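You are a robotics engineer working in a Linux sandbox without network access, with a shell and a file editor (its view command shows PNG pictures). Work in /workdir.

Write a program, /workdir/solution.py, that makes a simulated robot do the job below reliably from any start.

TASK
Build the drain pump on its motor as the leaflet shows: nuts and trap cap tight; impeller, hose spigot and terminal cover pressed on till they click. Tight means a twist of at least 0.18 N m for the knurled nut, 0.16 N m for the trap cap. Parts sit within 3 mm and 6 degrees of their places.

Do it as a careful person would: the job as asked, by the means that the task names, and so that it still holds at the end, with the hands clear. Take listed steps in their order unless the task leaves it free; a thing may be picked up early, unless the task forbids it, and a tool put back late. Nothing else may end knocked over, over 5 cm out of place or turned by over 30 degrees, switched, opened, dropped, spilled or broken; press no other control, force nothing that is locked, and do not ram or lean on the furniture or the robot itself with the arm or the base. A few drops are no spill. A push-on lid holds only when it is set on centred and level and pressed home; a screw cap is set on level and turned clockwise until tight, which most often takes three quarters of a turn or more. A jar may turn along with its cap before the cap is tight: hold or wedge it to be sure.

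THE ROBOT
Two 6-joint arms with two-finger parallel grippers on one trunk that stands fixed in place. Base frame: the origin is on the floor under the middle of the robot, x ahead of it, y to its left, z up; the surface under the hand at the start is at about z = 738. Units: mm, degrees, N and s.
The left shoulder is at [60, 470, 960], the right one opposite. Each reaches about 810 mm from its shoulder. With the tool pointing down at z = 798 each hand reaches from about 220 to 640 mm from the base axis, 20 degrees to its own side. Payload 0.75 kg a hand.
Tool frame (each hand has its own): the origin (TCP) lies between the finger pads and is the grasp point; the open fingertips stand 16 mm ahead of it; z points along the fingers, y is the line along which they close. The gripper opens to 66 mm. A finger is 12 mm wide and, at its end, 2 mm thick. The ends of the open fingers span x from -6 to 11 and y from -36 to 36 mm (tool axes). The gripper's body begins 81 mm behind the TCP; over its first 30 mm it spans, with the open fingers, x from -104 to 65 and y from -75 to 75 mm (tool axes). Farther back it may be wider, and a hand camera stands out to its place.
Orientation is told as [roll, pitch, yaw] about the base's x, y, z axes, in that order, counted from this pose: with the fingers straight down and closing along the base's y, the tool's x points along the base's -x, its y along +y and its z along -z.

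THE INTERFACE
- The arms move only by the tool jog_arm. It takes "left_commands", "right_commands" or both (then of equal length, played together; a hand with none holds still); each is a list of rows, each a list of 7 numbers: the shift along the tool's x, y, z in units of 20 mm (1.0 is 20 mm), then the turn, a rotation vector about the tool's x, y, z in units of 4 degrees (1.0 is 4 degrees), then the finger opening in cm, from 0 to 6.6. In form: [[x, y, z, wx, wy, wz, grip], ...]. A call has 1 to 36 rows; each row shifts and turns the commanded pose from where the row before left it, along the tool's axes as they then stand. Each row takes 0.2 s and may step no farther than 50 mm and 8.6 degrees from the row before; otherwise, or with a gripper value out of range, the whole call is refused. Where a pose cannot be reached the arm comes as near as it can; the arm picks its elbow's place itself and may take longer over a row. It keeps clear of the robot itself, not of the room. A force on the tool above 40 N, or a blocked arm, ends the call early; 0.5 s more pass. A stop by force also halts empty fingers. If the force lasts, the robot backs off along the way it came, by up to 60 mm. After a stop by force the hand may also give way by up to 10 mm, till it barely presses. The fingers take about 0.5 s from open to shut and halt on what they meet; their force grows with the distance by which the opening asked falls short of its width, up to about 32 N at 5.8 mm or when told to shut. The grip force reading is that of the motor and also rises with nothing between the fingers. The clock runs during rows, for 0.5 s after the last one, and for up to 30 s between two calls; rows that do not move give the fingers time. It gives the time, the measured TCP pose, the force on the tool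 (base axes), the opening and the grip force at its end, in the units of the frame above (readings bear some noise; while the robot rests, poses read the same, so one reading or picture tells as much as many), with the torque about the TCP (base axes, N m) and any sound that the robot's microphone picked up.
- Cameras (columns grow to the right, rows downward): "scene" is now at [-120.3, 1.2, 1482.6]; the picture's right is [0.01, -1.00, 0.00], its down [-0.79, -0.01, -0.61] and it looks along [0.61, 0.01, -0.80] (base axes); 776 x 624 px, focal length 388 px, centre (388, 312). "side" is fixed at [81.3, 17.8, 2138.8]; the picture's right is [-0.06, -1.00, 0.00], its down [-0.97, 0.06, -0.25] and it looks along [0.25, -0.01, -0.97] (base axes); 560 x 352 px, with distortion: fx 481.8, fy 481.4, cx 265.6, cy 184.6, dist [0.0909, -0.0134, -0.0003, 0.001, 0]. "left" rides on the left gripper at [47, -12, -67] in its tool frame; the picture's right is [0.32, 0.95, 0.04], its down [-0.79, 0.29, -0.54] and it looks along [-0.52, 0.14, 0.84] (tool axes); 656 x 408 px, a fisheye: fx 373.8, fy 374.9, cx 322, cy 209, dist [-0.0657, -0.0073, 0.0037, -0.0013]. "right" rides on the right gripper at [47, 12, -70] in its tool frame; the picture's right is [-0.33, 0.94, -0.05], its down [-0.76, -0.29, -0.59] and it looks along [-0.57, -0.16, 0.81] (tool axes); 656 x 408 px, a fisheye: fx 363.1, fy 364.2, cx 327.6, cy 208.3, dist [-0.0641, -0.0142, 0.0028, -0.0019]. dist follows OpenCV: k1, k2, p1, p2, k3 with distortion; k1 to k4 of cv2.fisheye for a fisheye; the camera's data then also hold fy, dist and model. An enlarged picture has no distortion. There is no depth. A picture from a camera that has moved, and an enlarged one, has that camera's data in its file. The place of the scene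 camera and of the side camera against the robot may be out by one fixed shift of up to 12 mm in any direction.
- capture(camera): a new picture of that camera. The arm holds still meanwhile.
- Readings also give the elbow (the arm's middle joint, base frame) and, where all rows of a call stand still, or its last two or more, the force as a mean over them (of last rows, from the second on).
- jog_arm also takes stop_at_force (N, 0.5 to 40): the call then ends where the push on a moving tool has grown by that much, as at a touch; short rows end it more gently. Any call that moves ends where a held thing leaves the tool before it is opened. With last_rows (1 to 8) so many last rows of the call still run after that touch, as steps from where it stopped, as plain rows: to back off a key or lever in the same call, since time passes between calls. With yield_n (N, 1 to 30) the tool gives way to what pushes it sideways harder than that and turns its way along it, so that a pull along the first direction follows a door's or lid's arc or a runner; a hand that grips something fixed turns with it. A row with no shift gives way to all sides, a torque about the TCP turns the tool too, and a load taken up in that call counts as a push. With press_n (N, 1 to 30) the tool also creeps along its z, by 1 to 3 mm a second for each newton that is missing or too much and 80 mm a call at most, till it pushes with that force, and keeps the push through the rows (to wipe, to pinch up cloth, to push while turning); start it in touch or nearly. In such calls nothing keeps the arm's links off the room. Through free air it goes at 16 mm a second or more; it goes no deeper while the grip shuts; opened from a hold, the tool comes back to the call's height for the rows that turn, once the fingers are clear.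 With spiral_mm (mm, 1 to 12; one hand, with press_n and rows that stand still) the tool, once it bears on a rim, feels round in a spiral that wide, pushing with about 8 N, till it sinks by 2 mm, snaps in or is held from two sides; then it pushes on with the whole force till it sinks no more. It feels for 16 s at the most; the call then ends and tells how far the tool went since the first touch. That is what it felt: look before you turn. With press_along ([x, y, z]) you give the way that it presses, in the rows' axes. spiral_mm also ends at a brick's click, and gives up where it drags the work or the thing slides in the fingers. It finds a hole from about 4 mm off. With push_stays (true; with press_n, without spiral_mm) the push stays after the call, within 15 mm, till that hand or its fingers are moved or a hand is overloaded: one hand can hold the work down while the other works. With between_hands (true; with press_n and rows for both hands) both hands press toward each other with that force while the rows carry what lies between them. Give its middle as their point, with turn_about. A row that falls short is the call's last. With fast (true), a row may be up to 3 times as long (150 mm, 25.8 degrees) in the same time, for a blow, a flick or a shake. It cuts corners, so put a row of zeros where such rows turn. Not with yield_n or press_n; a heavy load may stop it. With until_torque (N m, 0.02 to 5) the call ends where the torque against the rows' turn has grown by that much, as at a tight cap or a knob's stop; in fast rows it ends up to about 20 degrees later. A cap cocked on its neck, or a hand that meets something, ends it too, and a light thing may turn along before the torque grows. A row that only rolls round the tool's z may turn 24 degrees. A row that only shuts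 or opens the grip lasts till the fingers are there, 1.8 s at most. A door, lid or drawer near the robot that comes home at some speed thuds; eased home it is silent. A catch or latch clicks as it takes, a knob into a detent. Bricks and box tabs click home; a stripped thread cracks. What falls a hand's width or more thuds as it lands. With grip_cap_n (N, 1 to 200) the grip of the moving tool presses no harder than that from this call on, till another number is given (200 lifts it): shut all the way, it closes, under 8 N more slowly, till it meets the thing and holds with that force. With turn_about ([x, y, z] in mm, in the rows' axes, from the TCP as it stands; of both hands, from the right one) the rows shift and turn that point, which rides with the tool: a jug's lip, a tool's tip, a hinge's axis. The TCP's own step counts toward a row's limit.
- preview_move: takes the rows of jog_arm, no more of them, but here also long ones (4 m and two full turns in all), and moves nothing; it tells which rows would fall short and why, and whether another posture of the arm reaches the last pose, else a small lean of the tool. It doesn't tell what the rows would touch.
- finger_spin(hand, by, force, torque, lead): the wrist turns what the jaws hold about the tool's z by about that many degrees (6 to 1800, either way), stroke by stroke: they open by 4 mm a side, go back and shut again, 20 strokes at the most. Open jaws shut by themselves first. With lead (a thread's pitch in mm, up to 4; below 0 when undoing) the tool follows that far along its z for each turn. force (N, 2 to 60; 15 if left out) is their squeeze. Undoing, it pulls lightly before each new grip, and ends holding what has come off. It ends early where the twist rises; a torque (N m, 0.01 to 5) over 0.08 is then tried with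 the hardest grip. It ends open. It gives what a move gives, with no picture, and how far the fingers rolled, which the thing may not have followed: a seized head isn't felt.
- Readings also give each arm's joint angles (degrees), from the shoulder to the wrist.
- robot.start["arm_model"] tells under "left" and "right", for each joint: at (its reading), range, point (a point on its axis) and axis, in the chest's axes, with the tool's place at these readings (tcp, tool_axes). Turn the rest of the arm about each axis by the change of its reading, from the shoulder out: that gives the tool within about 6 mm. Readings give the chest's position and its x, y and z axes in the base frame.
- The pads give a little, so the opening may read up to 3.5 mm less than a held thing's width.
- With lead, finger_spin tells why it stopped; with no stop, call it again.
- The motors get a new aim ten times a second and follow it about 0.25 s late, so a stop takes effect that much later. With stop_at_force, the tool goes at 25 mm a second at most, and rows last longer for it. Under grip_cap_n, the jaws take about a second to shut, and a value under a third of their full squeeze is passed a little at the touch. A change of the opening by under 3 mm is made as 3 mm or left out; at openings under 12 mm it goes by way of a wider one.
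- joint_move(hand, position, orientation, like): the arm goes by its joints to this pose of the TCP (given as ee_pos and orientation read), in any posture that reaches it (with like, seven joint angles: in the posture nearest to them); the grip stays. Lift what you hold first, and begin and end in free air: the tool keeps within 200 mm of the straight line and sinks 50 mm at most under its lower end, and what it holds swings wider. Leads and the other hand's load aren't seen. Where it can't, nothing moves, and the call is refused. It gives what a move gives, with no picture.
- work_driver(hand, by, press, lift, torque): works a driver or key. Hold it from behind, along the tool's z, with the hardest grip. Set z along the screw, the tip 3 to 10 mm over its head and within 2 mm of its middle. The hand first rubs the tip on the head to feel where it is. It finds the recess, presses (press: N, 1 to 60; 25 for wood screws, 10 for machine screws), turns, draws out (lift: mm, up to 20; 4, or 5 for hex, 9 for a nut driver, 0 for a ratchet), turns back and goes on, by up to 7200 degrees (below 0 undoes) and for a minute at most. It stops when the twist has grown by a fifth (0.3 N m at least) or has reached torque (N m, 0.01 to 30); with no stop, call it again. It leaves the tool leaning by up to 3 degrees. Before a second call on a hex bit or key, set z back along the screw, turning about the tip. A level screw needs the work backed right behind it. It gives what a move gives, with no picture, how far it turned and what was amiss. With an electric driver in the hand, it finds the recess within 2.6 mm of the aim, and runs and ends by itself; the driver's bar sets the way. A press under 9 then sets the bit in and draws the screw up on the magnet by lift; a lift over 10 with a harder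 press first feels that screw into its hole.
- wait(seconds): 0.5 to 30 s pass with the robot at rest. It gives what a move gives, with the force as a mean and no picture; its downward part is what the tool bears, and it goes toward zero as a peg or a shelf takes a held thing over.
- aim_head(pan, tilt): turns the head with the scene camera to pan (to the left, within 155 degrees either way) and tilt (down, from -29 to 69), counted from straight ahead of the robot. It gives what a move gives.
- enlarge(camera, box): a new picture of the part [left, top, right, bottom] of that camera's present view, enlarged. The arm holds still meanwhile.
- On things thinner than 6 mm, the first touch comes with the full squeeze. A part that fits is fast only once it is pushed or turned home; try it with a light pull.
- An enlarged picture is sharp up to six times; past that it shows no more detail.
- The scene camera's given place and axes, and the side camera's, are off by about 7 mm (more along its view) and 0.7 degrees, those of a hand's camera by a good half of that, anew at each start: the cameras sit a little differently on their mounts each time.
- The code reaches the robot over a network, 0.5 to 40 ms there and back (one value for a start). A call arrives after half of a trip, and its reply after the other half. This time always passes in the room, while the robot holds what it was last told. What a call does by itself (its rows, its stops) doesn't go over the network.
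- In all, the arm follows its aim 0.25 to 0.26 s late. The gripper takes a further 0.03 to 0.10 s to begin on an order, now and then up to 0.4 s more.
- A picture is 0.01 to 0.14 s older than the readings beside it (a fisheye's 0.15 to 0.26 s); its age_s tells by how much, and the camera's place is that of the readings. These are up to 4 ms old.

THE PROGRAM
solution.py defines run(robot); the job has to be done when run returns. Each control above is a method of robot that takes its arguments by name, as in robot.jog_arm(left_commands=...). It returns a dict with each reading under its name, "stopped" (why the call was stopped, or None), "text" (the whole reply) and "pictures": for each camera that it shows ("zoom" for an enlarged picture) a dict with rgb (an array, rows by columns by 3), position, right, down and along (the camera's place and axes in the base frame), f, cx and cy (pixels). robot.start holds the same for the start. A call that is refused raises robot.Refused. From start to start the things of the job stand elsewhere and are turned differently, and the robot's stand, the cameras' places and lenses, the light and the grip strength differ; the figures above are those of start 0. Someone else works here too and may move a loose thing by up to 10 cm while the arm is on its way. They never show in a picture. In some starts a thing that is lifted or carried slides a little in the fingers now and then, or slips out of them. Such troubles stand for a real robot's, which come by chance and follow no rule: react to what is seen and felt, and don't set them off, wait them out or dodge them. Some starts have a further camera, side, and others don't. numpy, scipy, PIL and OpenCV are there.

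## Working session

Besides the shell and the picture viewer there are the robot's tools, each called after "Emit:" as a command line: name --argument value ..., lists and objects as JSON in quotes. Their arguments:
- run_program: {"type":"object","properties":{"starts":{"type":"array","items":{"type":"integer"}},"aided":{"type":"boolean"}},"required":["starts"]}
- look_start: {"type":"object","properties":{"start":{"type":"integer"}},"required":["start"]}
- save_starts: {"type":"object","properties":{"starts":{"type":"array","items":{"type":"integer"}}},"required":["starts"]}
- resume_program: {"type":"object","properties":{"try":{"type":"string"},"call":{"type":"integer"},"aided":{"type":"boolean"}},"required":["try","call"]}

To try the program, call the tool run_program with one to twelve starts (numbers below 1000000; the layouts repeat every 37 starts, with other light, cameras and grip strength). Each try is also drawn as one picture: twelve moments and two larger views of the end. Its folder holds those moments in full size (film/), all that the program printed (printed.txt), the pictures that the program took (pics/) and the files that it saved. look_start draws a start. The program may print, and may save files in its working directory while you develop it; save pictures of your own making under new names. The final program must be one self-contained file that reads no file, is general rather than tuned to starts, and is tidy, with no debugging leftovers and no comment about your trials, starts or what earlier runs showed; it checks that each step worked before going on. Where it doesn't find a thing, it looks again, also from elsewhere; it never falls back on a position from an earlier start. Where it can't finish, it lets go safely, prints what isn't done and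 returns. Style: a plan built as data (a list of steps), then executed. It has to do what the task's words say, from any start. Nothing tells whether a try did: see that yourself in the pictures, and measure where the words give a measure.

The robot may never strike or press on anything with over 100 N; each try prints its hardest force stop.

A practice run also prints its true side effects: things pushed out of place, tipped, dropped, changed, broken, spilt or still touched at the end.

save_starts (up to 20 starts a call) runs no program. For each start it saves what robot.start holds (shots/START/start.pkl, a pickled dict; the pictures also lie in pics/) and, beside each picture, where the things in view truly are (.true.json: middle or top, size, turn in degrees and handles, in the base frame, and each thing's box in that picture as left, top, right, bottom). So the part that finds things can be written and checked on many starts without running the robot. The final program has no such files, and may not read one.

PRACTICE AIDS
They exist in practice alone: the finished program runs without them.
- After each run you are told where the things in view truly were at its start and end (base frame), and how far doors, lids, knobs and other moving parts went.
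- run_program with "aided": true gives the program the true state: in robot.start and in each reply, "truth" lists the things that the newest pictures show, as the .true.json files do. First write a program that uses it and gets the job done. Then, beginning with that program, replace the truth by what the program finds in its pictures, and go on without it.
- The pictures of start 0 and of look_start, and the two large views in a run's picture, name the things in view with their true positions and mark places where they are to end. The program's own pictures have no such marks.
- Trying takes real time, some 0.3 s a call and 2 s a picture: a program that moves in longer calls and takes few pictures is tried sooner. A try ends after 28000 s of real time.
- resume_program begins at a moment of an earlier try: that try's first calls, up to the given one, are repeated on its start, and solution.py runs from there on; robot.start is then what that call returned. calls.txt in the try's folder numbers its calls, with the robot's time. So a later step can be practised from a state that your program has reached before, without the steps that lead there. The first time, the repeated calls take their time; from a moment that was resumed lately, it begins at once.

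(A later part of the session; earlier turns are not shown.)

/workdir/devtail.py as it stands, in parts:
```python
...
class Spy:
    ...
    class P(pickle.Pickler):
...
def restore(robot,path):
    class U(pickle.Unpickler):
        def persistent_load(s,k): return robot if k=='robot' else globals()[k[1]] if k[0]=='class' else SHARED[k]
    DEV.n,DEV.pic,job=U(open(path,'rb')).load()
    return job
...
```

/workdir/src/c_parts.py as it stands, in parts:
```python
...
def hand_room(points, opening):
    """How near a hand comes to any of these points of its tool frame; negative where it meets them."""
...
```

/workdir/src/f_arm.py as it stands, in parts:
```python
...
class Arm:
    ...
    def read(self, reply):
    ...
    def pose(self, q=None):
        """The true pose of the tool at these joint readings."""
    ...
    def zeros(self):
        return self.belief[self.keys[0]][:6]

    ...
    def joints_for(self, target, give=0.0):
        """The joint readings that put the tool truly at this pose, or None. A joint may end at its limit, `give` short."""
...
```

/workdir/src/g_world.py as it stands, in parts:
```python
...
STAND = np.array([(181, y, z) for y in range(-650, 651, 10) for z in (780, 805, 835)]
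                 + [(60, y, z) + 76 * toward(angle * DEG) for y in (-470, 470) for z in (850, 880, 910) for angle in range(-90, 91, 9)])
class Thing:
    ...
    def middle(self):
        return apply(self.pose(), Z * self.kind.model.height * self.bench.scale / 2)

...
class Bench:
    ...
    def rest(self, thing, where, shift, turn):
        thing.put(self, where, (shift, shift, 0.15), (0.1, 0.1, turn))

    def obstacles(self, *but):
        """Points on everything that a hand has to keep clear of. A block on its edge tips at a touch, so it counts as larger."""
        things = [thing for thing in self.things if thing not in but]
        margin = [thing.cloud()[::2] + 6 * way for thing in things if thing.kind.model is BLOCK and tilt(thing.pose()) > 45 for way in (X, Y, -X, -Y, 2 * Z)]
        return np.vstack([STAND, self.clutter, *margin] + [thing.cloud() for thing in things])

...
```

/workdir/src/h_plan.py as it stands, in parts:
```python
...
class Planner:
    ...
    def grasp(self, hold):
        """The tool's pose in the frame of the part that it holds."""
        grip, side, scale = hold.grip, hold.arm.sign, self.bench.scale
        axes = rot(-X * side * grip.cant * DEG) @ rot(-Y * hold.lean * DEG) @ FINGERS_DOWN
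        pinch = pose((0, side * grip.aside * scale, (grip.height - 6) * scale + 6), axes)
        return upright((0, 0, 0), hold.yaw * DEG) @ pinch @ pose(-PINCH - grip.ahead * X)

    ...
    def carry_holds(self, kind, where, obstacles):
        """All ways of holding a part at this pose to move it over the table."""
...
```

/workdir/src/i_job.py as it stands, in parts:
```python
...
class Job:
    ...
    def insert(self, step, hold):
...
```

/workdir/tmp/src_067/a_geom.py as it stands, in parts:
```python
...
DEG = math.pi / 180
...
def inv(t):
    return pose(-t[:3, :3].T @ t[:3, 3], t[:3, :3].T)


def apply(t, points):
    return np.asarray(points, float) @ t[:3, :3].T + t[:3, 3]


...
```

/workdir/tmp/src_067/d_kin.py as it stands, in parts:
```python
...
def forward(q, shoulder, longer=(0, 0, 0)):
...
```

```bash
cd /workdir && cat src/d_kin.py; cat > off.py <<'E'
import sys,glob,os
sys.path.insert(0,'/workdir')
exec(''.join(open(f).read() for f in sorted(glob.glob('/workdir/src/*.py')))); exec(open('/workdir/devtail.py').read())
def log(*a): print(*a)
def load(run,cp): return restore(None,'/workdir/runs/%s/cp/%s.pkl'%(run,cp))
E
python - <<'E'
exec(open('/workdir/off.py').read())
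job=load('071_start41',2); th=[t for t in job.bench.things if t.kind.name=='impeller'][0]; P=job.planner
H=P.carry_holds(th.kind,th.pose(),job.bench.obstacles(th))
print(th.middle(), job.arms[1].zeros()/DEG, job.arms[1].shoulder)
for h in sorted(H,key=H.get)[:14]:
    tool=th.pose()@P.grasp(h); print(h.arm.side,h.lean,h.yaw,round(H[h],1),(h.arm.joints_for(tool)/DEG).round(),tool[:3,0].round(2), round(hand_room(apply(inv(forward(h.arm.joints_for(tool),h.arm.shoulder)),STAND),66),1))
job=load('071_start52',7); th=[t for t in job.bench.things if t.kind.name=='knurled nut' and t.loose][0]; P=job.planner
job.bench.rest(th,pose((695,-86,job.bench.top)),1,1)
for ob in (job.bench.obstacles(th),STAND):
    H=P.carry_holds(th.kind,th.pose(),ob); print([(h.arm.side,h.lean,h.yaw,round(H[h],1)) for h in H])
print(cKDTree(job.bench.clutter).query(th.middle()))
E
```

```text
# ---------------------------------------------------------------- arm kinematics

UPPER_ARM, FOREARM, HAND_LENGTH = (59.55, 300.0), 300.0, 199.8
TOOL_AXES = np.array([[0.0, 0, 1], [0, 1, 0], [-1, 0, 0]])
FINGERS_DOWN = np.diag([-1.0, 1, -1])
JOINT_LOW = np.array([-170, -98, 14, -170, -100, -172]) * DEG
JOINT_HIGH = np.array([170, 69.5, 173, 170, 122, 172]) * DEG
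JOINT_MARGIN = np.array([8, 2, 8, 8, 8, 6]) * DEG


def forward(q, shoulder, longer=(0, 0, 0)):
    r = rot(Z * q[0]) @ rot(Y * q[1])
    elbow = shoulder + r @ (UPPER_ARM[0], 0, UPPER_ARM[1] + longer[0])
    r = r @ rot(Y * (q[2] - 90 * DEG))
    wrist = elbow + r[:, 0] * (FOREARM + longer[1])
    r = r @ rot(X * q[3]) @ rot(Y * q[4]) @ rot(X * q[5])
    return pose(wrist + r[:, 0] * (HAND_LENGTH + longer[2]), r @ TOOL_AXES)


def inverse(tool, shoulder):
    """Joint angles with the elbow up and the wrist unflipped, or None out of reach."""
    x, y, z = tool[:3, 3] - HAND_LENGTH * tool[:3, 2] - shoulder
    upper, span = math.hypot(*UPPER_ARM), math.sqrt(x * x + y * y + z * z)
    if not 60 < span < upper + FOREARM:
        return None
    bend, kink = math.acos((span ** 2 - upper ** 2 - FOREARM ** 2) / (2 * upper * FOREARM)), math.atan2(*UPPER_ARM)
    lean = math.atan2(math.hypot(x, y), z) - math.atan2(FOREARM * math.sin(bend), upper + FOREARM * math.cos(bend))
    q = [math.atan2(y, x), lean - kink, bend + kink]
    r = (rot(Z * q[0]) @ rot(Y * (q[1] + q[2] - 90 * DEG))).T @ tool[:3, :3] @ TOOL_AXES.T
    return np.array(q + [math.atan2(r[1, 0], -r[2, 0]), math.acos(np.clip(r[0, 0], -1, 1)), math.atan2(r[0, 1], r[0, 2])])


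def jacobian(q, shoulder):
    """Shift (mm) and turn of the tool, in base axes, for a turn of each joint."""
    here = forward(q, shoulder)
    moved = [forward(q + step, shoulder) for step in 1e-5 * np.eye(6)]
    return 1e5 * np.array([np.r_[t[:3, 3] - here[:3, 3], rotvec(t[:3, :3] @ here[:3, :3].T)] for t in moved]).T
[ 245.47 -410.19  743.95] [-0.38  0.04 -0.17  1.45  0.36 -0.62] [  59.9 -470.2  959.9]
right -40 285 2.1 [ -2.  29. 130.  20.  58.  12.] [-0.65  0.4   0.64] 48.9
right -40 270 2.1 [ -8.  28. 134.  28.  54.  14.] [-0.52  0.56  0.64] 37.2
right -40 0 2.3 [ 29.  31. 125. -12.  63.  -6.] [-0.56 -0.52  0.64] 43.3
right -40 15 3.1 [ 35.  30. 128. -19.  60.  -9.] [-0.4  -0.65  0.64] 23.7
right -40 345 3.6 [ 23.  32. 124.  -6.  64.  -2.] [-0.68 -0.36  0.64] 53.5
right -40 330 3.9 [ 16.  32. 124.   1.  64.   2.] [-0.75 -0.17  0.64] 59.6
right -40 255 5.4 [-13.  26. 140.  37.  50.  14.] [-0.36  0.68  0.64] 17.5
right 15 120 5.8 [  11.   14.  144.   11.   35. -162.] [ 0.92 -0.28 -0.26] 34.4
right 28 105 5.9 [   2.   21.  138.   20.   46. -164.] [ 0.75 -0.47 -0.47] 37.3
right 34 105 6.0 [   0.   24.  135.   20.   52. -166.] [ 0.7  -0.44 -0.56] 44.8
right 40 90 6.6 [  -7.   27.  135.   28.   54. -166.] [ 0.52 -0.56 -0.64] 32.2
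right 34 90 6.7 [  -5.   23.  139.   28.   49. -163.] [ 0.57 -0.61 -0.56] 26.8
right 15 105 6.7 [   9.   14.  146.   16.   33. -155.] [ 0.82 -0.51 -0.26] 21.9
right 28 90 7.0 [  -2.   19.  142.   27.   43. -160.] [ 0.6  -0.64 -0.47] 22.1
[]
[]
(55.640059356516176, 599)
```

```bash
cd /workdir && wc -l src/*.py devtail.py && cat src/i_job.py
```

```text
    94 src/a_geom.py
   234 src/b_vision.py
   108 src/c_parts.py
    39 src/d_kin.py
    71 src/e_est.py
   220 src/f_arm.py
   126 src/g_world.py
   246 src/g_xfind.py
   201 src/h_plan.py
   697 src/i_job.py
    77 devtail.py
  2113 total


# ---------------------------------------------------------------- the job

# Heights are those of the part's foot in the motor's frame. The part is lined up at `hover`, meets its
# mate at `entry`, is lowered by hand to `lowered` and is then brought to its seat by the finish.
# leans: the angles to the part's axis at which the hand may hold it; yaws: the turns about it, where
# not all will do (a finger has to pass between the impeller's blades).
Step = namedtuple("Step", "part mate site hover entry lowered seat leans finish torque pitch yaws", defaults=(None, 0, 0, None))
PLAN = [
    Step("magnet rotor", "motor", AXIS, 70, 54, 19, 17, (0, 15, 28), None),
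    Step("shaft seal", "magnet rotor", AXIS, 92, 72, 56, 50.3, (0, 15), None),
    Step("impeller", "magnet rotor", AXIS, 97, 81, 72.5, 71, (0,), "click"),
    Step("gasket ring", "motor", AXIS, 106, 68, 57.5, 54, (0,), None, yaws=(0, 90, 180, 270)),
    Step("housing", "motor", AXIS, 97, 79, 54.3, 54.3, (0, 15, 28, 40, 50), None),
    *[Step("knurled nut", "motor", stud, 133, 115, 108.3, 102.3, (0,), "screw", 0.18, 1.0) for stud in STUDS],
    Step("check valve", "housing", OUTLET, 124, 108, 93.5, 92.3, (0, 15, 28), None),
    Step("hose spigot", "housing", OUTLET, 128, 108, 94, 92.3, (0,), "click"),
    Step("coin strainer", "housing", AXIS, 146, 130, 103.3, 102.3, (0, 15, 28), None),
    Step("trap cap", "housing", AXIS, 150, 130, 124.3, 118.3, (0,), "screw", 0.16, 4.0),
    Step("terminal cover", "motor", TERMINALS, 76, 52, 47, 45.7, (0, 12, 20, -12, -20), "click"),
]
STROKE, TRIES, RING_GRIP = 160, 7, Grip(7.3, 58)


class Job:
    def __init__(self, robot):
        self.robot, self.belief = robot, Belief()
        self.bench = Bench(self.belief)
        self.arms = [Arm(robot, self.belief, side) for side in ("left", "right")]
        self.head, self.planner, self.motor = Head(robot, self.belief), Planner(self.bench, self.arms), self.bench.motor
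        self.parked, self.ruled_out = set(), []

    # ---- moving about

    def load(self, arm):
        return next((thing for thing in self.bench.things if thing.parent is arm), None)

    def nearer(self, place):
        return min(self.arms, key=lambda arm: norm((place - arm.shoulder)[:2]))

    def park(self, arm):
        if arm not in self.parked:
            arm.follow(self.planner.way(arm, arm.parking, self.load(arm)))
            self.parked.add(arm)

    def travel(self, arm, target):
        for other in self.arms:
            if other is not arm or arm.adrift:
                self.park(other)
        if arm in self.parked:
            # A stop of either arm leaves the commanded pose unknown.
            arm.home()
            self.parked.remove(arm)
        arm.trim *= 0.4
        arm.follow(self.planner.way(arm, target, self.load(arm)))

    def look_at(self, arm, thing, margin=14):
        model = thing.kind.model
        size = math.hypot(model.radius, model.height / 2) + margin
        return arm.look(thing.middle(), np.clip(math.atan(size / norm(thing.middle() - arm.camera()[:3, 3])) / DEG, 17, 33))

    def calibrate(self, arm):
        """Learns the arm's errors from pictures of its fingers and of the motor."""
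        for yaw, back, height, lean in ((0, 110, 210, 10), (-65, 90, 200, 10), (-140, 40, 210, 20), (0, 160, 190, 28), (65, 90, 230, 15), (140, 40, 210, 20)):
            place = self.motor.pose()[:3, 3]
            out = heading(place - arm.shoulder)
            axes = rot(-toward(out + 90 * DEG) * lean * DEG) @ rot(Z * (out + yaw * DEG)) @ FINGERS_DOWN
            self.travel(arm, arm.raised(pose(place - back * toward(out), axes), place[2] + height))
            if back == 110:
                self.see_fingers(arm)
            self.bench.see(arm, self.look_at(arm, self.motor), self.motor)

    def see_fingers(self, arm):
        view, fingers = arm.look(apply(arm.pose(), PINCH), 33), finger_edges(arm.width)
        view.free[:] = 1
        fit = view.find(fingers, inv(arm.mount()), spread_about(arm.mount(), 4, 0.3))
        log("fingers", fit.support, untwist(arm.mount() @ fit.pose))  # dev
        if fit.support > 0.6:
            self.belief.update(lambda: inv(arm.mount()), arm.keys[2:], fit, 150)

    # ---- looking for things

    def survey(self):
        for arm in self.arms:
            self.park(arm)
        chart = take_stock(self.bench, self.head, self.head.look(), self.ruled_out)
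        self.bench.clutter, self.bench.ground = chart.clutter(), chart.ground()

    def look_down(self, place, height=210):
        """Takes stock with the nearer hand's camera from above this place."""
        arm, place = self.nearer(place), np.r_[place[:2], self.bench.top]
        self.travel(arm, arm.raised(pose(place, rot(Z * heading(place - arm.shoulder)) @ FINGERS_DOWN), place[2] + height))
        arm.grip(arm.WIDE)
        before = {thing: thing.pose()[:3, 3] for thing in self.bench.things}
        take_stock(self.bench, arm, arm.look(place, 33))
        self.ruled_out += [(thing.kind, foot) for thing, foot in before.items() if thing not in self.bench.things]

    def search(self, kinds):
        """Looks over the table with the hand cameras for as long as a thing of these kinds is missing."""
        for place in [(300, 150), (300, -150), (540, -150), (540, 150), (500, 430), (290, 430), (290, -430), (500, -430)]:
            if any(map(self.bench.missing, kinds)):
                self.look_down(np.array([*place, 0]))

    def confirm(self, kind):
        """Checks from near by on a thing that is hard to tell from the table."""
        for _ in range(3):
            found = [thing for thing in self.bench.things if thing.kind is kind]
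            for thing in found:
                self.look_down(thing.middle())
            if all(thing in self.bench.things for thing in found):
                return
            self.survey()
            self.search([kind])

    # ---- taking and setting down

    def straddle(self, thing, hold, where):
        """Looks at a thing from just above and lowers the open fingers for a hold on the pose `where()`."""
        arm, kind, grasp = hold.arm, thing.kind, self.planner.grasp(hold)
        width = self.planner.width(kind, hold)
        log("take", kind.name, arm.side, hold.lean, hold.yaw, hold.grip[:])  # dev
        above = Z * max(28.0, thing.cloud()[:, 2].max() + 14 - apply(where() @ grasp, 16 * Z)[2])
        self.travel(arm, arm.raised(shifted(where() @ grasp, above + 8 * Z), 0))
        arm.grip(width + 30)
        view = self.look_at(arm, thing)
        for play in (1.5, 4):
            thing.loosen((play, play, 0), (0, 0, 1.5 * play))
            if self.bench.see(arm, view, thing):
                break
        else:
            raise Trouble(f"the {kind.name} is not where it was")
        target = where() @ grasp
        near = apply(inv(target), self.bench.obstacles(thing))
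        gaps = (12,) if kind.model is GASKET else (18, 12)
        arm.opening = next((min(width + gap, arm.WIDE) for gap in gaps if hand_room(near, width + gap) > 4), min(width + 8, arm.WIDE))
        arm.settle(shifted(target, above - 8 * Z), 1.0)
        if norm((arm.pose() - target)[:3, 3] - above + 8 * Z) > 8:
            raise Trouble(f"the hand does not get to the {kind.name}")
        arm.move(target, 6.0)
        log("  at", untwist(inv(target) @ arm.pose())[:3])  # dev
        arm.settle(target, 0.7 if kind.model is GASKET else 2.0)
        if kind.model is GASKET and tilt(thing.pose()) < 18:
            # The ring's wall rolls away under fingertips that are not right down on the ground.
            arm.press(3)
            arm.relax()
            log("  down", untwist(inv(target) @ arm.pose())[:3])  # dev

    def take(self, thing, hold, offset=np.eye(4)):
        arm, kind, width = hold.arm, thing.kind, self.planner.width(thing.kind, hold)
        self.straddle(thing, hold, lambda: thing.pose() @ offset)
        arm.grip(width - hold.grip.dent * self.bench.scale if hold.grip.dent else 0, kind.squeeze)
        for _ in range(4):
            log("  width", arm.width, width, arm.reply[arm.side + "_finger_force"])  # dev
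            if not hold.grip.dent or arm.width < width - 1.1:
                break
            arm.grip(width + 6, kind.squeeze)
            arm.grip(width - hold.grip.dent * self.bench.scale, kind.squeeze)
        if abs(arm.width + hold.grip.dent + 1 - width) > 5:
            raise Trouble(f"the fingers did not close on the {kind.name}")

    def pick(self, thing, hold, play=1.0):
        """Takes a part and lifts it; False if it had to be put down again."""
        arm, from_table = hold.arm, thing.loose
        self.planner.tried.append(thing.pose() @ self.planner.grasp(hold))
        self.take(thing, hold)
        if from_table:
            thing.origin = arm.pose(), thing.pose()
        held = inv(arm.pose()) @ thing.pose()
        held[1, 3] -= apply(held @ self.planner.grasp(hold), PINCH)[1]
        if hold.grip.dent:
            held = held @ upright((0, 0, 0), hold.yaw * DEG)
        thing.put(arm, arm.pose() @ held, (1.2, 0.5, 1.2), (1.5, 3, 1.5))
        if hold.grip.aside:
            thing.loosen((3, 1.5, 4), 8)
        elif hold.grip.cant or thing.kind.model is COVER and hold.yaw % 90:
            thing.loosen(2, 6)
        arm.holding = arm.width
        if thing.kind.model is GASKET and from_table and not self.try_hold(arm, thing, play):
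            return False
        arm.lift(25, 4.0)
        return True

    def hangs_well(self, arm, thing, play=1.0):
        """Whether the ring has neither swivelled nor ridden up in the fingers, and droops but little."""
        tool, where = thing.origin
        moved = (inv(arm.pose()) @ thing.pose() - inv(tool) @ where)[:3, 3]
        log("  hangs", moved)  # dev
        return (np.abs(moved - 4.5 * Z) < play * np.array([3.0, 3.5, 3.5])).all()

    def try_hold(self, arm, thing, play):
        """Shakes the ring just over the table, and puts it down again unless it hangs well."""
        tool, where = thing.origin
        with contextlib.suppress(Trouble):
            arm.lift(18, 4.0)
            arm.shake(9)
            self.check_load(arm)
            # A wall that is pinched flat clings to the finger afterwards.
            if self.hangs_well(arm, thing, play) and arm.holding > 1.3:
                return True
        arm.move(shifted(tool, 7 * Z), 4.0)
        arm.grip(arm.width + 12)
        self.bench.rest(thing, where, 5, 4)
        arm.lift(15, 4.0)
        arm.shake()
        return False

    def check_load(self, arm, view=None):
        """Measures how the part sits in the fingers."""
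        thing = self.load(arm)
        view = view or self.look_at(arm, thing, 8)
        for play in (1, 4):
            thing.loosen(play * np.array([0.8, 0.2, 0.8]), play * np.array([0.5, 2, 0.5]))
            if self.bench.see(arm, view, thing):
                log("  held", (inv(arm.pose()) @ thing.pose())[:3, 3], (inv(arm.pose()) @ thing.pose())[:3, 2] / DEG)  # dev
                return
        raise Trouble(f"the {thing.kind.name} is not in the hand as it was")

    def tool_for(self, arm, goal, near):
        """The tool pose, close to `near`, that brings the held part to the goal."""
        thing = self.load(arm)
        held = inv(arm.pose()) @ thing.pose()
        if thing.kind.model is GASKET:
            # However it hangs, the ring swings level about the fingertips when it is let go.
            level = turned(near @ held, turn_between((near @ held)[:3, 2], goal[:3, 2]), apply(near, 16 * Z))
            return shifted(near, (goal - level)[:3, 3])
        r = (inv(goal) @ near @ held)[:3, :3]
        spin = math.atan2(r[1, 0] - r[0, 1], r[0, 0] + r[1, 1])
        if thing.kind.period:
            spin -= wrap(spin, thing.kind.period * DEG)
        tool = goal @ upright((0, 0, 0), spin) @ inv(held)
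        return tool if arm.joints_for(shifted(tool, 15 * Z)) is not None else shifted(near, (goal - near @ held)[:3, 3])

    def hop(self, thing, remaining, keep_out=None):
        """Moves a part to a better place on the table."""
        for _ in range(TRIES):
            pick, goal, place = self.planner.first_hop(thing, remaining, keep_out)
            log("hop", thing.kind.name, thing.middle(), goal[:3, 3], goal[:3, 2], place[1:])  # dev
            if self.pick(thing, pick, 1.7):
                break
        else:
            raise Trouble(f"the {thing.kind.name} does not hang well")
        arm, near = pick.arm, goal @ self.planner.grasp(place)
        goal = goal @ upright((0, 0, 0), (place.yaw - pick.yaw) * DEG)
        self.travel(arm, arm.raised(shifted(near, 66 * Z), 0))
        if Chart(self.bench, arm.look(goal[:3, 3], 33), arm.camera()).taken(thing.cloud(goal)):
            self.planner.tried.append(near)
            raise Trouble(f"something lies where the {thing.kind.name} was to go")
        arm.move(shifted(near, 22 * Z))
        self.check_load(arm)
        target = self.tool_for(arm, goal, near)
        arm.settle(shifted(target, 7 * Z), 1.5)
        arm.move(shifted(target, (2 if thing.kind.model is GASKET else -1.5) * Z), 2.5)
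        where = thing.pose()
        where = turned(where, turn_between(where[:3, 2], goal[:3, 2]), thing.middle())
        arm.relax()
        arm.grip(arm.width + 16)
        self.bench.rest(thing, shifted(where, Z * (goal[2, 3] - where[2, 3])), 2.5, 4)
        arm.lift(thing.cloud()[:, 2].max() - arm.pose()[2, 3] + 30)
        if thing.kind.model is GASKET:
            arm.shake()

    # ---- arranging the bench

    def draw(self, pull):
        """Pulls the motor by its post straight toward the shoulder, the only way in which the arm is stiff."""
        arm, goal = pull.hold.arm, pull.stage
        self.take(self.motor, pull.hold, pull.post)
        foot, start = (self.motor.pose() @ pull.post)[:3, 3], apply(arm.pose(), PINCH)
        way = unit((arm.shoulder - foot) * (1, 1, 0))
        try:
            arm.move(shifted(arm.pose(), way * norm((goal @ pull.post)[:3, 3] - foot)), 5.0, 4 * way)
        except Trouble as trouble:
            print(f"The pull ended early: {trouble}.")
        log("  pulled", apply(arm.pose(), PINCH) - start, (goal @ pull.post)[:3, 3] - foot, arm.reply[arm.side + "_wrist_force"], arm.width, heading(goal[:, 0]) / DEG, heading(self.motor.pose()[:, 0]) / DEG)  # dev
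        arm.relax()
        arm.grip(arm.width + 16)
        self.bench.rest(self.motor, shifted(goal, (foot + apply(arm.pose(), PINCH) - start - (goal @ pull.post)[:3, 3]) * (1, 1, 0)), 7, 6)
        arm.lift(75)
        self.survey()
        log("  motor", self.motor.pose()[:3, 3], heading(self.motor.pose()[:, 0]) / DEG)  # dev

    def bring_near(self, steps):
        """Draws the motor within reach for these steps, after moving aside the parts that lie in its way."""
< truncated lines 298-404 >
...rt with a light push; False if it catches on its mate."""
        thing = self.load(arm)
        target = self.tool_for(arm, self.seat(step, step.lowered), arm.pose())
        if thing.kind.model is GASKET:
            # The ring stays down in any case: on the way back up it could catch under the impeller.
            with contextlib.suppress(Trouble):
                arm.move(target, 2.0)
            log("  lowered", self.gap(step, thing), (arm.pose() - target)[2, 3])  # dev
            return True
        arm.move(target, 2.0)
        for push in (3, 6, 0):
            short = (apply(arm.pose(), PINCH) - apply(target, PINCH))[2] / self.bench.scale
            log("  lowered", self.gap(step, thing), short)  # dev
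            if short < 1.5 or not push:
                return short < 0.5 * min(step.entry - step.lowered, 10) + 0.55 * step.pitch
            arm.press(push)

    def insert(self, step, hold):
        arm = hold.arm
        self.travel(arm, arm.raised(self.seat(step, step.hover + 6) @ self.planner.grasp(hold), 0))
        self.line_up(step, hold, step.hover, 1.2)
        arm.sounds = ""
        for _ in range(6):
            self.line_up(step, hold, step.entry + 4, 0.6)
            if self.lower(step, arm):
                return
            arm.relax()
            arm.move(self.tool_for(arm, self.seat(step, step.entry + 8), arm.pose()), 3.0)
        raise Trouble(f"the {step.part} does not go in")

    def click(self, step, hold, thing):
        """Presses harder and harder until the part is heard to snap."""
        arm = hold.arm
        self.leave(step, thing)
        for push in range(4, 31, 2):
            if "snap" in arm.sounds:
                break
            try:
                arm.press(push)
            except Trouble:
                break
            log("  push", push, apply(inv(self.seat(step)) @ arm.pose(), PINCH), arm.reply[arm.side + "_wrist_force"])  # dev
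        if "snap" not in arm.sounds:
            raise Trouble(f"the {step.part} does not click")

    def screw(self, step, hold, thing):
        """Runs the part down stroke by stroke, then turns it in small steps until the wrist feels it tight."""
        thing.put(self.motor, self.seat(step) @ pose(Z * self.gap(step, thing)[2]), (0.6, 0.6, 1.5), (1.5, 1.5, 0.1))
        arm, idle = hold.arm, []
        for stroke in range(12):
            if stroke or arm.aim[5] > 100 * DEG or tilt(arm.pose()) < 174:
                self.regrip(step, arm, thing)
            arm.press(2)
            free = min(360 * (self.gap(step, thing)[2] - 1.3) / step.pitch, STROKE - arm.aim[5] / DEG)
            if free > 20 and thing.kind.model is NUT:
                arm.roll(free)
                idle.append(arm.torque())
            firm = []
            while arm.aim[5] < (STROKE - 4) * DEG and len(firm) < 14:
                arm.roll(min(3.5 if firm else 14, STROKE - arm.aim[5] / DEG))
                twist_now = arm.torque() - np.median(idle + [0.04, 0.04])
                firm = firm + [twist_now] if twist_now > 0.055 else []
                idle += [] if firm else [arm.torque()]
                if firm: log("  twist", arm.q[5] / DEG, twist_now, apply(inv(self.seat(step)) @ arm.pose(), PINCH))  # dev
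                if len(firm) > 1 and np.mean(firm[-2:]) > step.torque + 0.075:
                    return
        raise Trouble(f"the {step.part} does not get tight")

    def regrip(self, step, arm, thing):
        """Opens the fingers, winds the wrist back and takes the part again, in line with its thread."""
        arm.relax()
        arm.grip(arm.width + 8)
        thing.loosen((0.2, 0.2, 1.5 * step.pitch), (0.5, 0.5, 0))
        for within in (2.5, 1.4):
            view = self.look_at(arm, thing, 45)
            self.see_pump(arm, view)
            if not self.bench.see(arm, view, thing):
                raise Trouble(f"the {step.part} is not on its thread")
            tool = turned(arm.pose(), turn_between(arm.pose()[:3, 2], -Z), apply(arm.pose(), PINCH))
            miss = apply(self.seat(step), Z * (self.gap(step, thing)[2] + thing.kind.pinch.height)) - apply(tool, PINCH)
            log("  regrip", self.gap(step, thing), thing.pose()[:2, 2] / DEG, miss)  # dev
            if norm(miss * (1, 1, 0.55)) > within:
                arm.move(shifted(tool, miss + 3 * Z))
                arm.settle(shifted(tool, miss), 1.0)
            if within > 2:
                arm.roll(-STROKE - arm.aim[5] / DEG)
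        arm.grip(0)
        if abs(arm.width + 1 - thing.kind.pinch.width * self.bench.scale) > 3:
            raise Trouble(f"the fingers did not close on the {step.part}")

    def leave(self, step, thing):
        """Notes that the part now rides on the motor, about on its seat."""
        play = 2.5 if thing.kind.pinch.dent else 1.0
        thing.put(self.motor, self.seat(step) @ upright((0, 0, 0), self.spin(thing)), (play, play, 3), 2)

    def spin(self, thing):
        return heading((inv(self.motor.pose()) @ thing.pose())[:3, 0])

    def let_go(self, step, arm, thing):
        self.leave(step, thing)
        if thing.kind.model is GASKET and arm.width < 6:
            # The hand gives way outward, or the finger inside the ring would rub on the impeller and lift it.
            out = toward(heading((arm.pose() - thing.pose())[:, 3]))
            arm.grip(arm.width + 5.5)
            arm.opening = 12.5
            arm.move(shifted(arm.pose(), 2.5 * out + 4 * Z), 1.2)
            arm.move(arm.raised(shifted(arm.pose(), 10 * out + 32 * Z), 0), 4.0)
        else:
            arm.relax()
            arm.grip(arm.width + 13)
            arm.lift(self.bench.scale * (thing.kind.model.height - thing.kind.pinch.height) + 32, 5.0)

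    def inspect(self, step, arm, thing):
        """Looks at the part from two sides; True if it sits on its seat."""
        seen, intact, fresh = [], [], arm in self.parked
        for yaw in (-40, 50):
            if fresh or seen:
                out = heading(thing.middle() - arm.shoulder) + yaw * DEG * (1 if fresh else np.sign(-arm.q[5]))
                self.travel(arm, arm.raised(pose(thing.middle() - 55 * toward(out), rot(Z * out) @ FINGERS_DOWN), self.crest() + 32))
            arm.grip(arm.WIDE)
            view = self.look_at(arm, thing, 45)
            self.see_pump(arm, view)
            intact.append(thing.kind.model is not GASKET or self.stays(arm, view, self.fitted("impeller")))
            seen.append(self.bench.see(arm, view, thing, 0.5 if thing.kind.model is GASKET else 0.33)
                        or self.bench.see_among(arm, view, thing, self.mishaps(step, thing)))
            log("  seated", seen[-1], self.gap(step, thing), tilt(thing.pose()))  # dev
        if not any(intact):
            raise Trouble("the rotor has come out")
        if not any(seen):
            self.lose(thing)
        gap = self.gap(step, thing)
        return norm(gap[:2]) < (1.9 if thing.kind.model is GASKET else 2.7) and abs(gap[2]) < 2.5 and tilt(thing.pose()) < 5.5

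    def stays(self, arm, view, thing):
        """Whether a fitted part that is free to turn still shows on its seat."""
        seat = self.seat(thing.step)
        return (self.bench.see_among(arm, view, thing, [seat @ upright((0, 0, 0), yaw * DEG) for yaw in range(0, thing.kind.period, 15)])
                and norm(self.gap(thing.step, thing)) < 5)

    def mishaps(self, step, thing):
        """The poses in which a part may have come to rest: on its seat, stuck above it, or propped up at one side."""
        seat, radius = self.seat(step) @ upright((0, 0, 0), self.spin(thing)), thing.kind.model.radius * self.bench.scale
        stuck = [shifted(seat, Z * height) for height in np.arange(0, step.hover - step.seat - 15, 7)]
        return stuck + [turned(seat, toward((yaw - 90) * DEG) * tip * DEG, seat[:3, 3] - radius * toward(yaw * DEG)) for tip in (15, 30) for yaw in YAWS[::3]]

    def lose(self, thing):
        """Looks on the table for a part that does not show on the pump."""
        self.bench.things.remove(thing)
        self.bench.fallen.append(thing.kind)
        self.survey()
        self.search([thing.kind])
        if self.bench.missing(thing.kind):
            self.bench.things.append(thing)
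        raise Trouble(f"the {thing.kind.name} does not show on its seat")

    def crest(self):
        return max(thing.cloud()[:, 2].max() for thing in self.bench.things if self.motor in (thing, thing.parent))

    def mend(self, step, thing):
        """Has another go at a part that is on its mate but not home. Gives the hold."""
        kind = thing.kind
        holds = self.seat_holds(step, RING_GRIP if kind.model is GASKET else None)
        hold = min(holds, key=holds.get)
        arm, own = hold.arm, hold._replace(yaw=hold.yaw - (self.spin(thing) - wrap(self.spin(thing), (kind.period or 1) * DEG)) / DEG)
        log("mend", step.part, self.gap(step, thing), hold.yaw)  # dev
        arm.sounds = ""
        if kind.model is GASKET:
            with contextlib.suppress(Slip):
                self.slide_ring(step, hold, thing)
        elif kind.model is SEAL:
            self.straddle(thing, own._replace(grip=Grip(kind.model.height + 9, 2)), thing.pose)
            arm.press(3)
            arm.press(6)
        elif step.finish:
            self.take(thing, own)
            getattr(self, step.finish)(step, hold, thing)
        else:
            self.pick(thing, own)
            self.insert(step, hold)
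        return hold

    def slide_ring(self, step, hold, thing):
        """Takes a ring that is perched on its collar from outside, and slides it until it drops on."""
        def gap():
            return (thing.pose() - self.seat(step))[:3, 3] * (1, 1, 0)

        arm = hold.arm
        self.straddle(thing, hold, lambda: shifted(self.seat(step), gap()))
        # Across the line of closing it has to be lifted, or its dented sides would jam on the collar.
        across = min(abs(gap() @ arm.pose()[:3, 0]) / 6, 1)
        arm.grip(self.planner.width(thing.kind, hold) - 5 - 3 * across, thing.kind.squeeze)
        arm.lift(4 * across, 1.5)
        goal = target = shifted(self.seat(step) @ self.planner.grasp(hold), (1.5 + 2.5 * across) * Z - 0.6 * unit(gap()))
        for _ in range(3):
            arm.move(target, 1.5)
            target = shifted(target, 0.6 * (apply(goal, PINCH) - apply(arm.pose(), PINCH)))
            log("  slid", apply(inv(self.seat(step)) @ arm.pose(), PINCH) - apply(inv(self.seat(step)) @ goal, PINCH))  # dev

    def fit(self, step):
        """Carries out one step, going on with a part that an earlier attempt left on its mate."""
        if not self.seat_holds(step):
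            self.bring_near(PLAN[PLAN.index(step):])
        thing = next((thing for thing in self.bench.things if thing.parent is self.motor and not thing.step), None)
        if thing:
            self.inspect(step, self.nearer(thing.middle()), thing)
        for _ in range(3):
            if thing and tilt(thing.pose()) > 18:
                self.set_aside(thing, self.motor.pose())
                thing = None
            if thing:
                hold = self.mend(step, thing)
            else:
                self.search([KINDS[step.part]])
                hold = self.fetch(step)
                thing = self.load(hold.arm)
                self.insert(step, hold)
                if step.finish:
                    getattr(self, step.finish)(step, hold, thing)
            self.let_go(step, hold.arm, thing)
            good = self.inspect(step, hold.arm, thing) or step.finish == "click"
            truth_report(self, step)  # dev
            if good:
                thing.step = step
                return
        raise Trouble(f"the {step.part} is not on its seat")

    # ---- getting going, and going on after trouble

    def prepare(self):
        for arm in self.arms:
            arm.home()
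            self.parked.add(arm)
        self.survey()
        for arm in self.arms:
            self.calibrate(arm)
        self.search(KINDS.values())
        self.confirm(KINDS["rotor block"])

    def arrange(self):
        self.bring_near(PLAN)
        self.make_room(PLAN)

    def stand_down(self):
        """Puts back what is still held, and parks both hands. Gives the places where they were."""
        places = []
        for arm in [arm for arm in self.arms if arm not in self.parked]:
            places.append(arm.pose()[:3, 3])
            arm.relax()
            thing = self.load(arm)
            if thing and arm.width > arm.holding - 3.5:
                tool, where = thing.origin
                arm.lift(50, 5.0)
                self.travel(arm, shifted(tool, 20 * Z))
                # Rubber cannot be felt in the fingers, so they keep above a ring that may have stayed behind.
                arm.move(shifted(tool, 10 * Z * (thing.kind.model in RUBBER)), 2.5)
                arm.relax()
                self.bench.rest(thing, where, 3, 4)
            elif thing:
                self.bench.things.remove(thing)
            if thing:
                self.bench.fallen.append(thing.kind)
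            if arm.opening < arm.width + 3:
                arm.grip(arm.width + 12)
            arm.lift(50, 6.0)
            if 0 < arm.holding < 5:
                arm.shake()
            self.park(arm)
        return places

    def attempt(self, action, *arguments):
        """Does something; after trouble it parks, looks where everything is, and tries again."""
        self.planner.tried.clear()
        self.ruled_out.clear()
        for failures in range(TRIES):
            try:
                if failures and action != self.stand_down:
                    places = self.stand_down()
                    self.survey()
                    for place in places:
                        self.look_down(place, 170)
                return action(*arguments)
            except (Trouble, self.robot.Refused, ValueError) as trouble:
                print(f"Trouble: {trouble}.")
                log("TROUBLE", trouble if isinstance(trouble, Trouble) else traceback.format_exc(limit=-3)); truth_moves(self)  # dev
        raise Trouble("too many attempts have failed")

    def work(self, plan):
        """Executes the plan. Gives the steps that are not done."""
        left = list(plan)
        try:
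            self.attempt(self.prepare)
            checkpoint(self, "p")  # dev
            self.attempt(self.arrange)
            while left:
                checkpoint(self, len(plan) - len(left))  # dev
                self.attempt(self.fit, left[0])
                left.pop(0)
        except Trouble as trouble:
            print(f"Giving up: {trouble}.")
        with contextlib.suppress(Trouble):
            self.attempt(self.stand_down)
        return left


def run(robot):
    left = Job(robot).work(PLAN)
    print("Not fitted: " + ", ".join(step.part for step in left) if left else "The pump is built.")
```

```bash
cd /workdir && sed -n 294,408p src/i_job.py
```

```text
        raise Trouble("the motor does not come within reach")

    def set_aside(self, thing, motor_pose, swept=()):
        """Moves a part well clear of where the pump is built, if possible within the nearer hand's upright reach."""
        shoulder = self.nearer(motor_pose[:3, 3]).shoulder
        ring = [motor_pose[:3, 3] + radius * toward(angle) for radius in (90, 135) for angle in np.arange(0, 6.3, 0.15)]
        self.hop(thing, lambda where: 12 * (norm((where[:3, 3] - shoulder)[:2]) > UPRIGHT_REACH), np.array([*ring, *swept]))

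    def make_room(self, steps):
        """Moves the parts that the growing pump would shield from the hands."""
        pump, shielded = [], []
        for step in steps:
            kind = KINDS[step.part]
            for thing in self.bench.things:
                if thing.kind is kind and thing.loose and pump and norm(thing.middle() - self.motor.middle()) < 230:
                    holds = self.planner.holds(kind, thing.pose(), kind.waist, CARRY_LEANS, np.vstack([self.bench.obstacles(thing), *pump]))
                    if min(holds.values(), default=math.inf) > 7:
                        shielded.append(thing)
            if step.seat + kind.model.height > MOTOR.height:
                pump.append(apply(self.seat(step), kind.model.cloud * self.bench.scale))
        for thing in dict.fromkeys(shielded):
            self.set_aside(thing, self.motor.pose())

    # ---- fetching a part for its seat

    def seat_holds(self, step, grip=None):
        kind = KINDS[step.part]
        seat = self.seat(step)
        obstacles = self.bench.obstacles(*[thing for thing in self.bench.things if not thing.step and thing is not self.motor])
        obstacles = obstacles[(np.hypot(*(obstacles - seat[:3, 3])[:, :2].T) > 34) & (obstacles[:, 2] > seat[2, 3] + kind.pinch.height)]
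        return self.planner.holds(kind, seat, grip or kind.pinch, step.leans, obstacles, step.yaws)

    def fitted(self, name):
        return next((thing for thing in self.bench.things if thing.kind.name == name and thing.step), None)

    def seat(self, step, height=None):
        """The pose of the part's foot on its way in, in line with its mate."""
        scale, site, mate = self.bench.scale, np.array([*step.site, 0.0]), self.fitted(step.mate)
        if mate:
            site = apply(inv(self.motor.pose()) @ mate.pose(), scale * (site + Z * (step.entry - mate.step.seat))) / scale
        return self.motor.pose() @ pose(scale * np.r_[site[:2], step.seat if height is None else height])

    def fetch(self, step):
        """Takes a part for this step in a hold that suits its seat. Gives that hold."""
        kind, goals = KINDS[step.part], self.seat_holds(step)
        if not goals:
            raise Trouble(f"the seat of the {kind.name} is out of reach")

        def ways(thing, where):
            picks = self.planner.holds(kind, where, kind.pinch._replace(cant=0), {hold.lean for hold in goals}, self.bench.obstacles(thing))
            return self.planner.matches(picks, goals, kind.period)

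        for _ in range(9):
            loose = [thing for thing in self.bench.things if thing.kind is kind and thing.parent is self.bench]
            if not loose:
                raise Trouble(f"no {kind.name} in sight")
            direct = [(*way, thing) for thing in loose for way in ways(thing, thing.pose())]
            if direct:
                _, pick, place, thing = min(direct, key=lambda way: way[0])
                if self.pick(thing, pick):
                    return place
            else:
                thing = min(loose, key=lambda thing: min(norm(thing.middle() - hold.arm.shoulder) for hold in goals))
                self.hop(thing, lambda where: min([math.inf] + [way[0] for way in ways(thing, where)]))
        raise Trouble(f"the {kind.name} could not be taken")

    # ---- fitting

    def see_pump(self, arm, view):
        housing = self.fitted("housing")
        if housing:
            housing.loosen((0.4, 0.4, 0.1), (0.1, 0.1, 0.4))
        # At the table's edge the motor may rock.
        for play, rock in ((0.7, 0), (5, 0), (1, 1.5)):
            self.motor.loosen((play, play, rock), (rock, rock, 0.6 * play))
            if any([self.bench.see(arm, view, thing) for thing in (housing, self.motor) if thing]):
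                return
        raise Trouble("the motor is not where it was")

    def gap(self, step, thing):
        """Where a part's foot is against its seat."""
        return apply(inv(self.seat(step)), thing.pose()[:3, 3])

    def line_up(self, step, hold, height, within):
        """Looks at the held part and at the pump, and brings the part in line at this height."""
        arm = hold.arm
        view = arm.look(self.seat(step, step.entry)[:3, 3], 33)
        self.check_load(arm, view)
        if self.load(arm).kind.model is GASKET and height == step.hover and not self.hangs_well(arm, self.load(arm), 1.25):
            raise Trouble(f"the {step.part} has slipped in the fingers")
        self.see_pump(arm, view)
        target = self.tool_for(arm, self.seat(step, height), self.seat(step) @ self.planner.grasp(hold))
        if arm.pose()[2, 3] > target[2, 3] + 10:
            arm.move(target, 5.0)
        arm.settle(target, within, (inv(arm.pose()) @ self.load(arm).pose())[:3, 3])

    def lower(self, step, arm):
        """Lowers the held part with a light push; False if it catches on its mate."""
        thing = self.load(arm)
        target = self.tool_for(arm, self.seat(step, step.lowered), arm.pose())
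        if thing.kind.model is GASKET:
            # The ring stays down in any case: on the way back up it could catch under the impeller.
            with contextlib.suppress(Trouble):
                arm.move(target, 2.0)
            log("  lowered", self.gap(step, thing), (arm.pose() - target)[2, 3])  # dev
            return True
        arm.move(target, 2.0)
        for push in (3, 6, 0):
            short = (apply(arm.pose(), PINCH) - apply(target, PINCH))[2] / self.bench.scale
            log("  lowered", self.gap(step, thing), short)  # dev
            if short < 1.5 or not push:
                return short < 0.5 * min(step.entry - step.lowered, 10) + 0.55 * step.pitch
            arm.press(push)

    def insert(self, step, hold):
```

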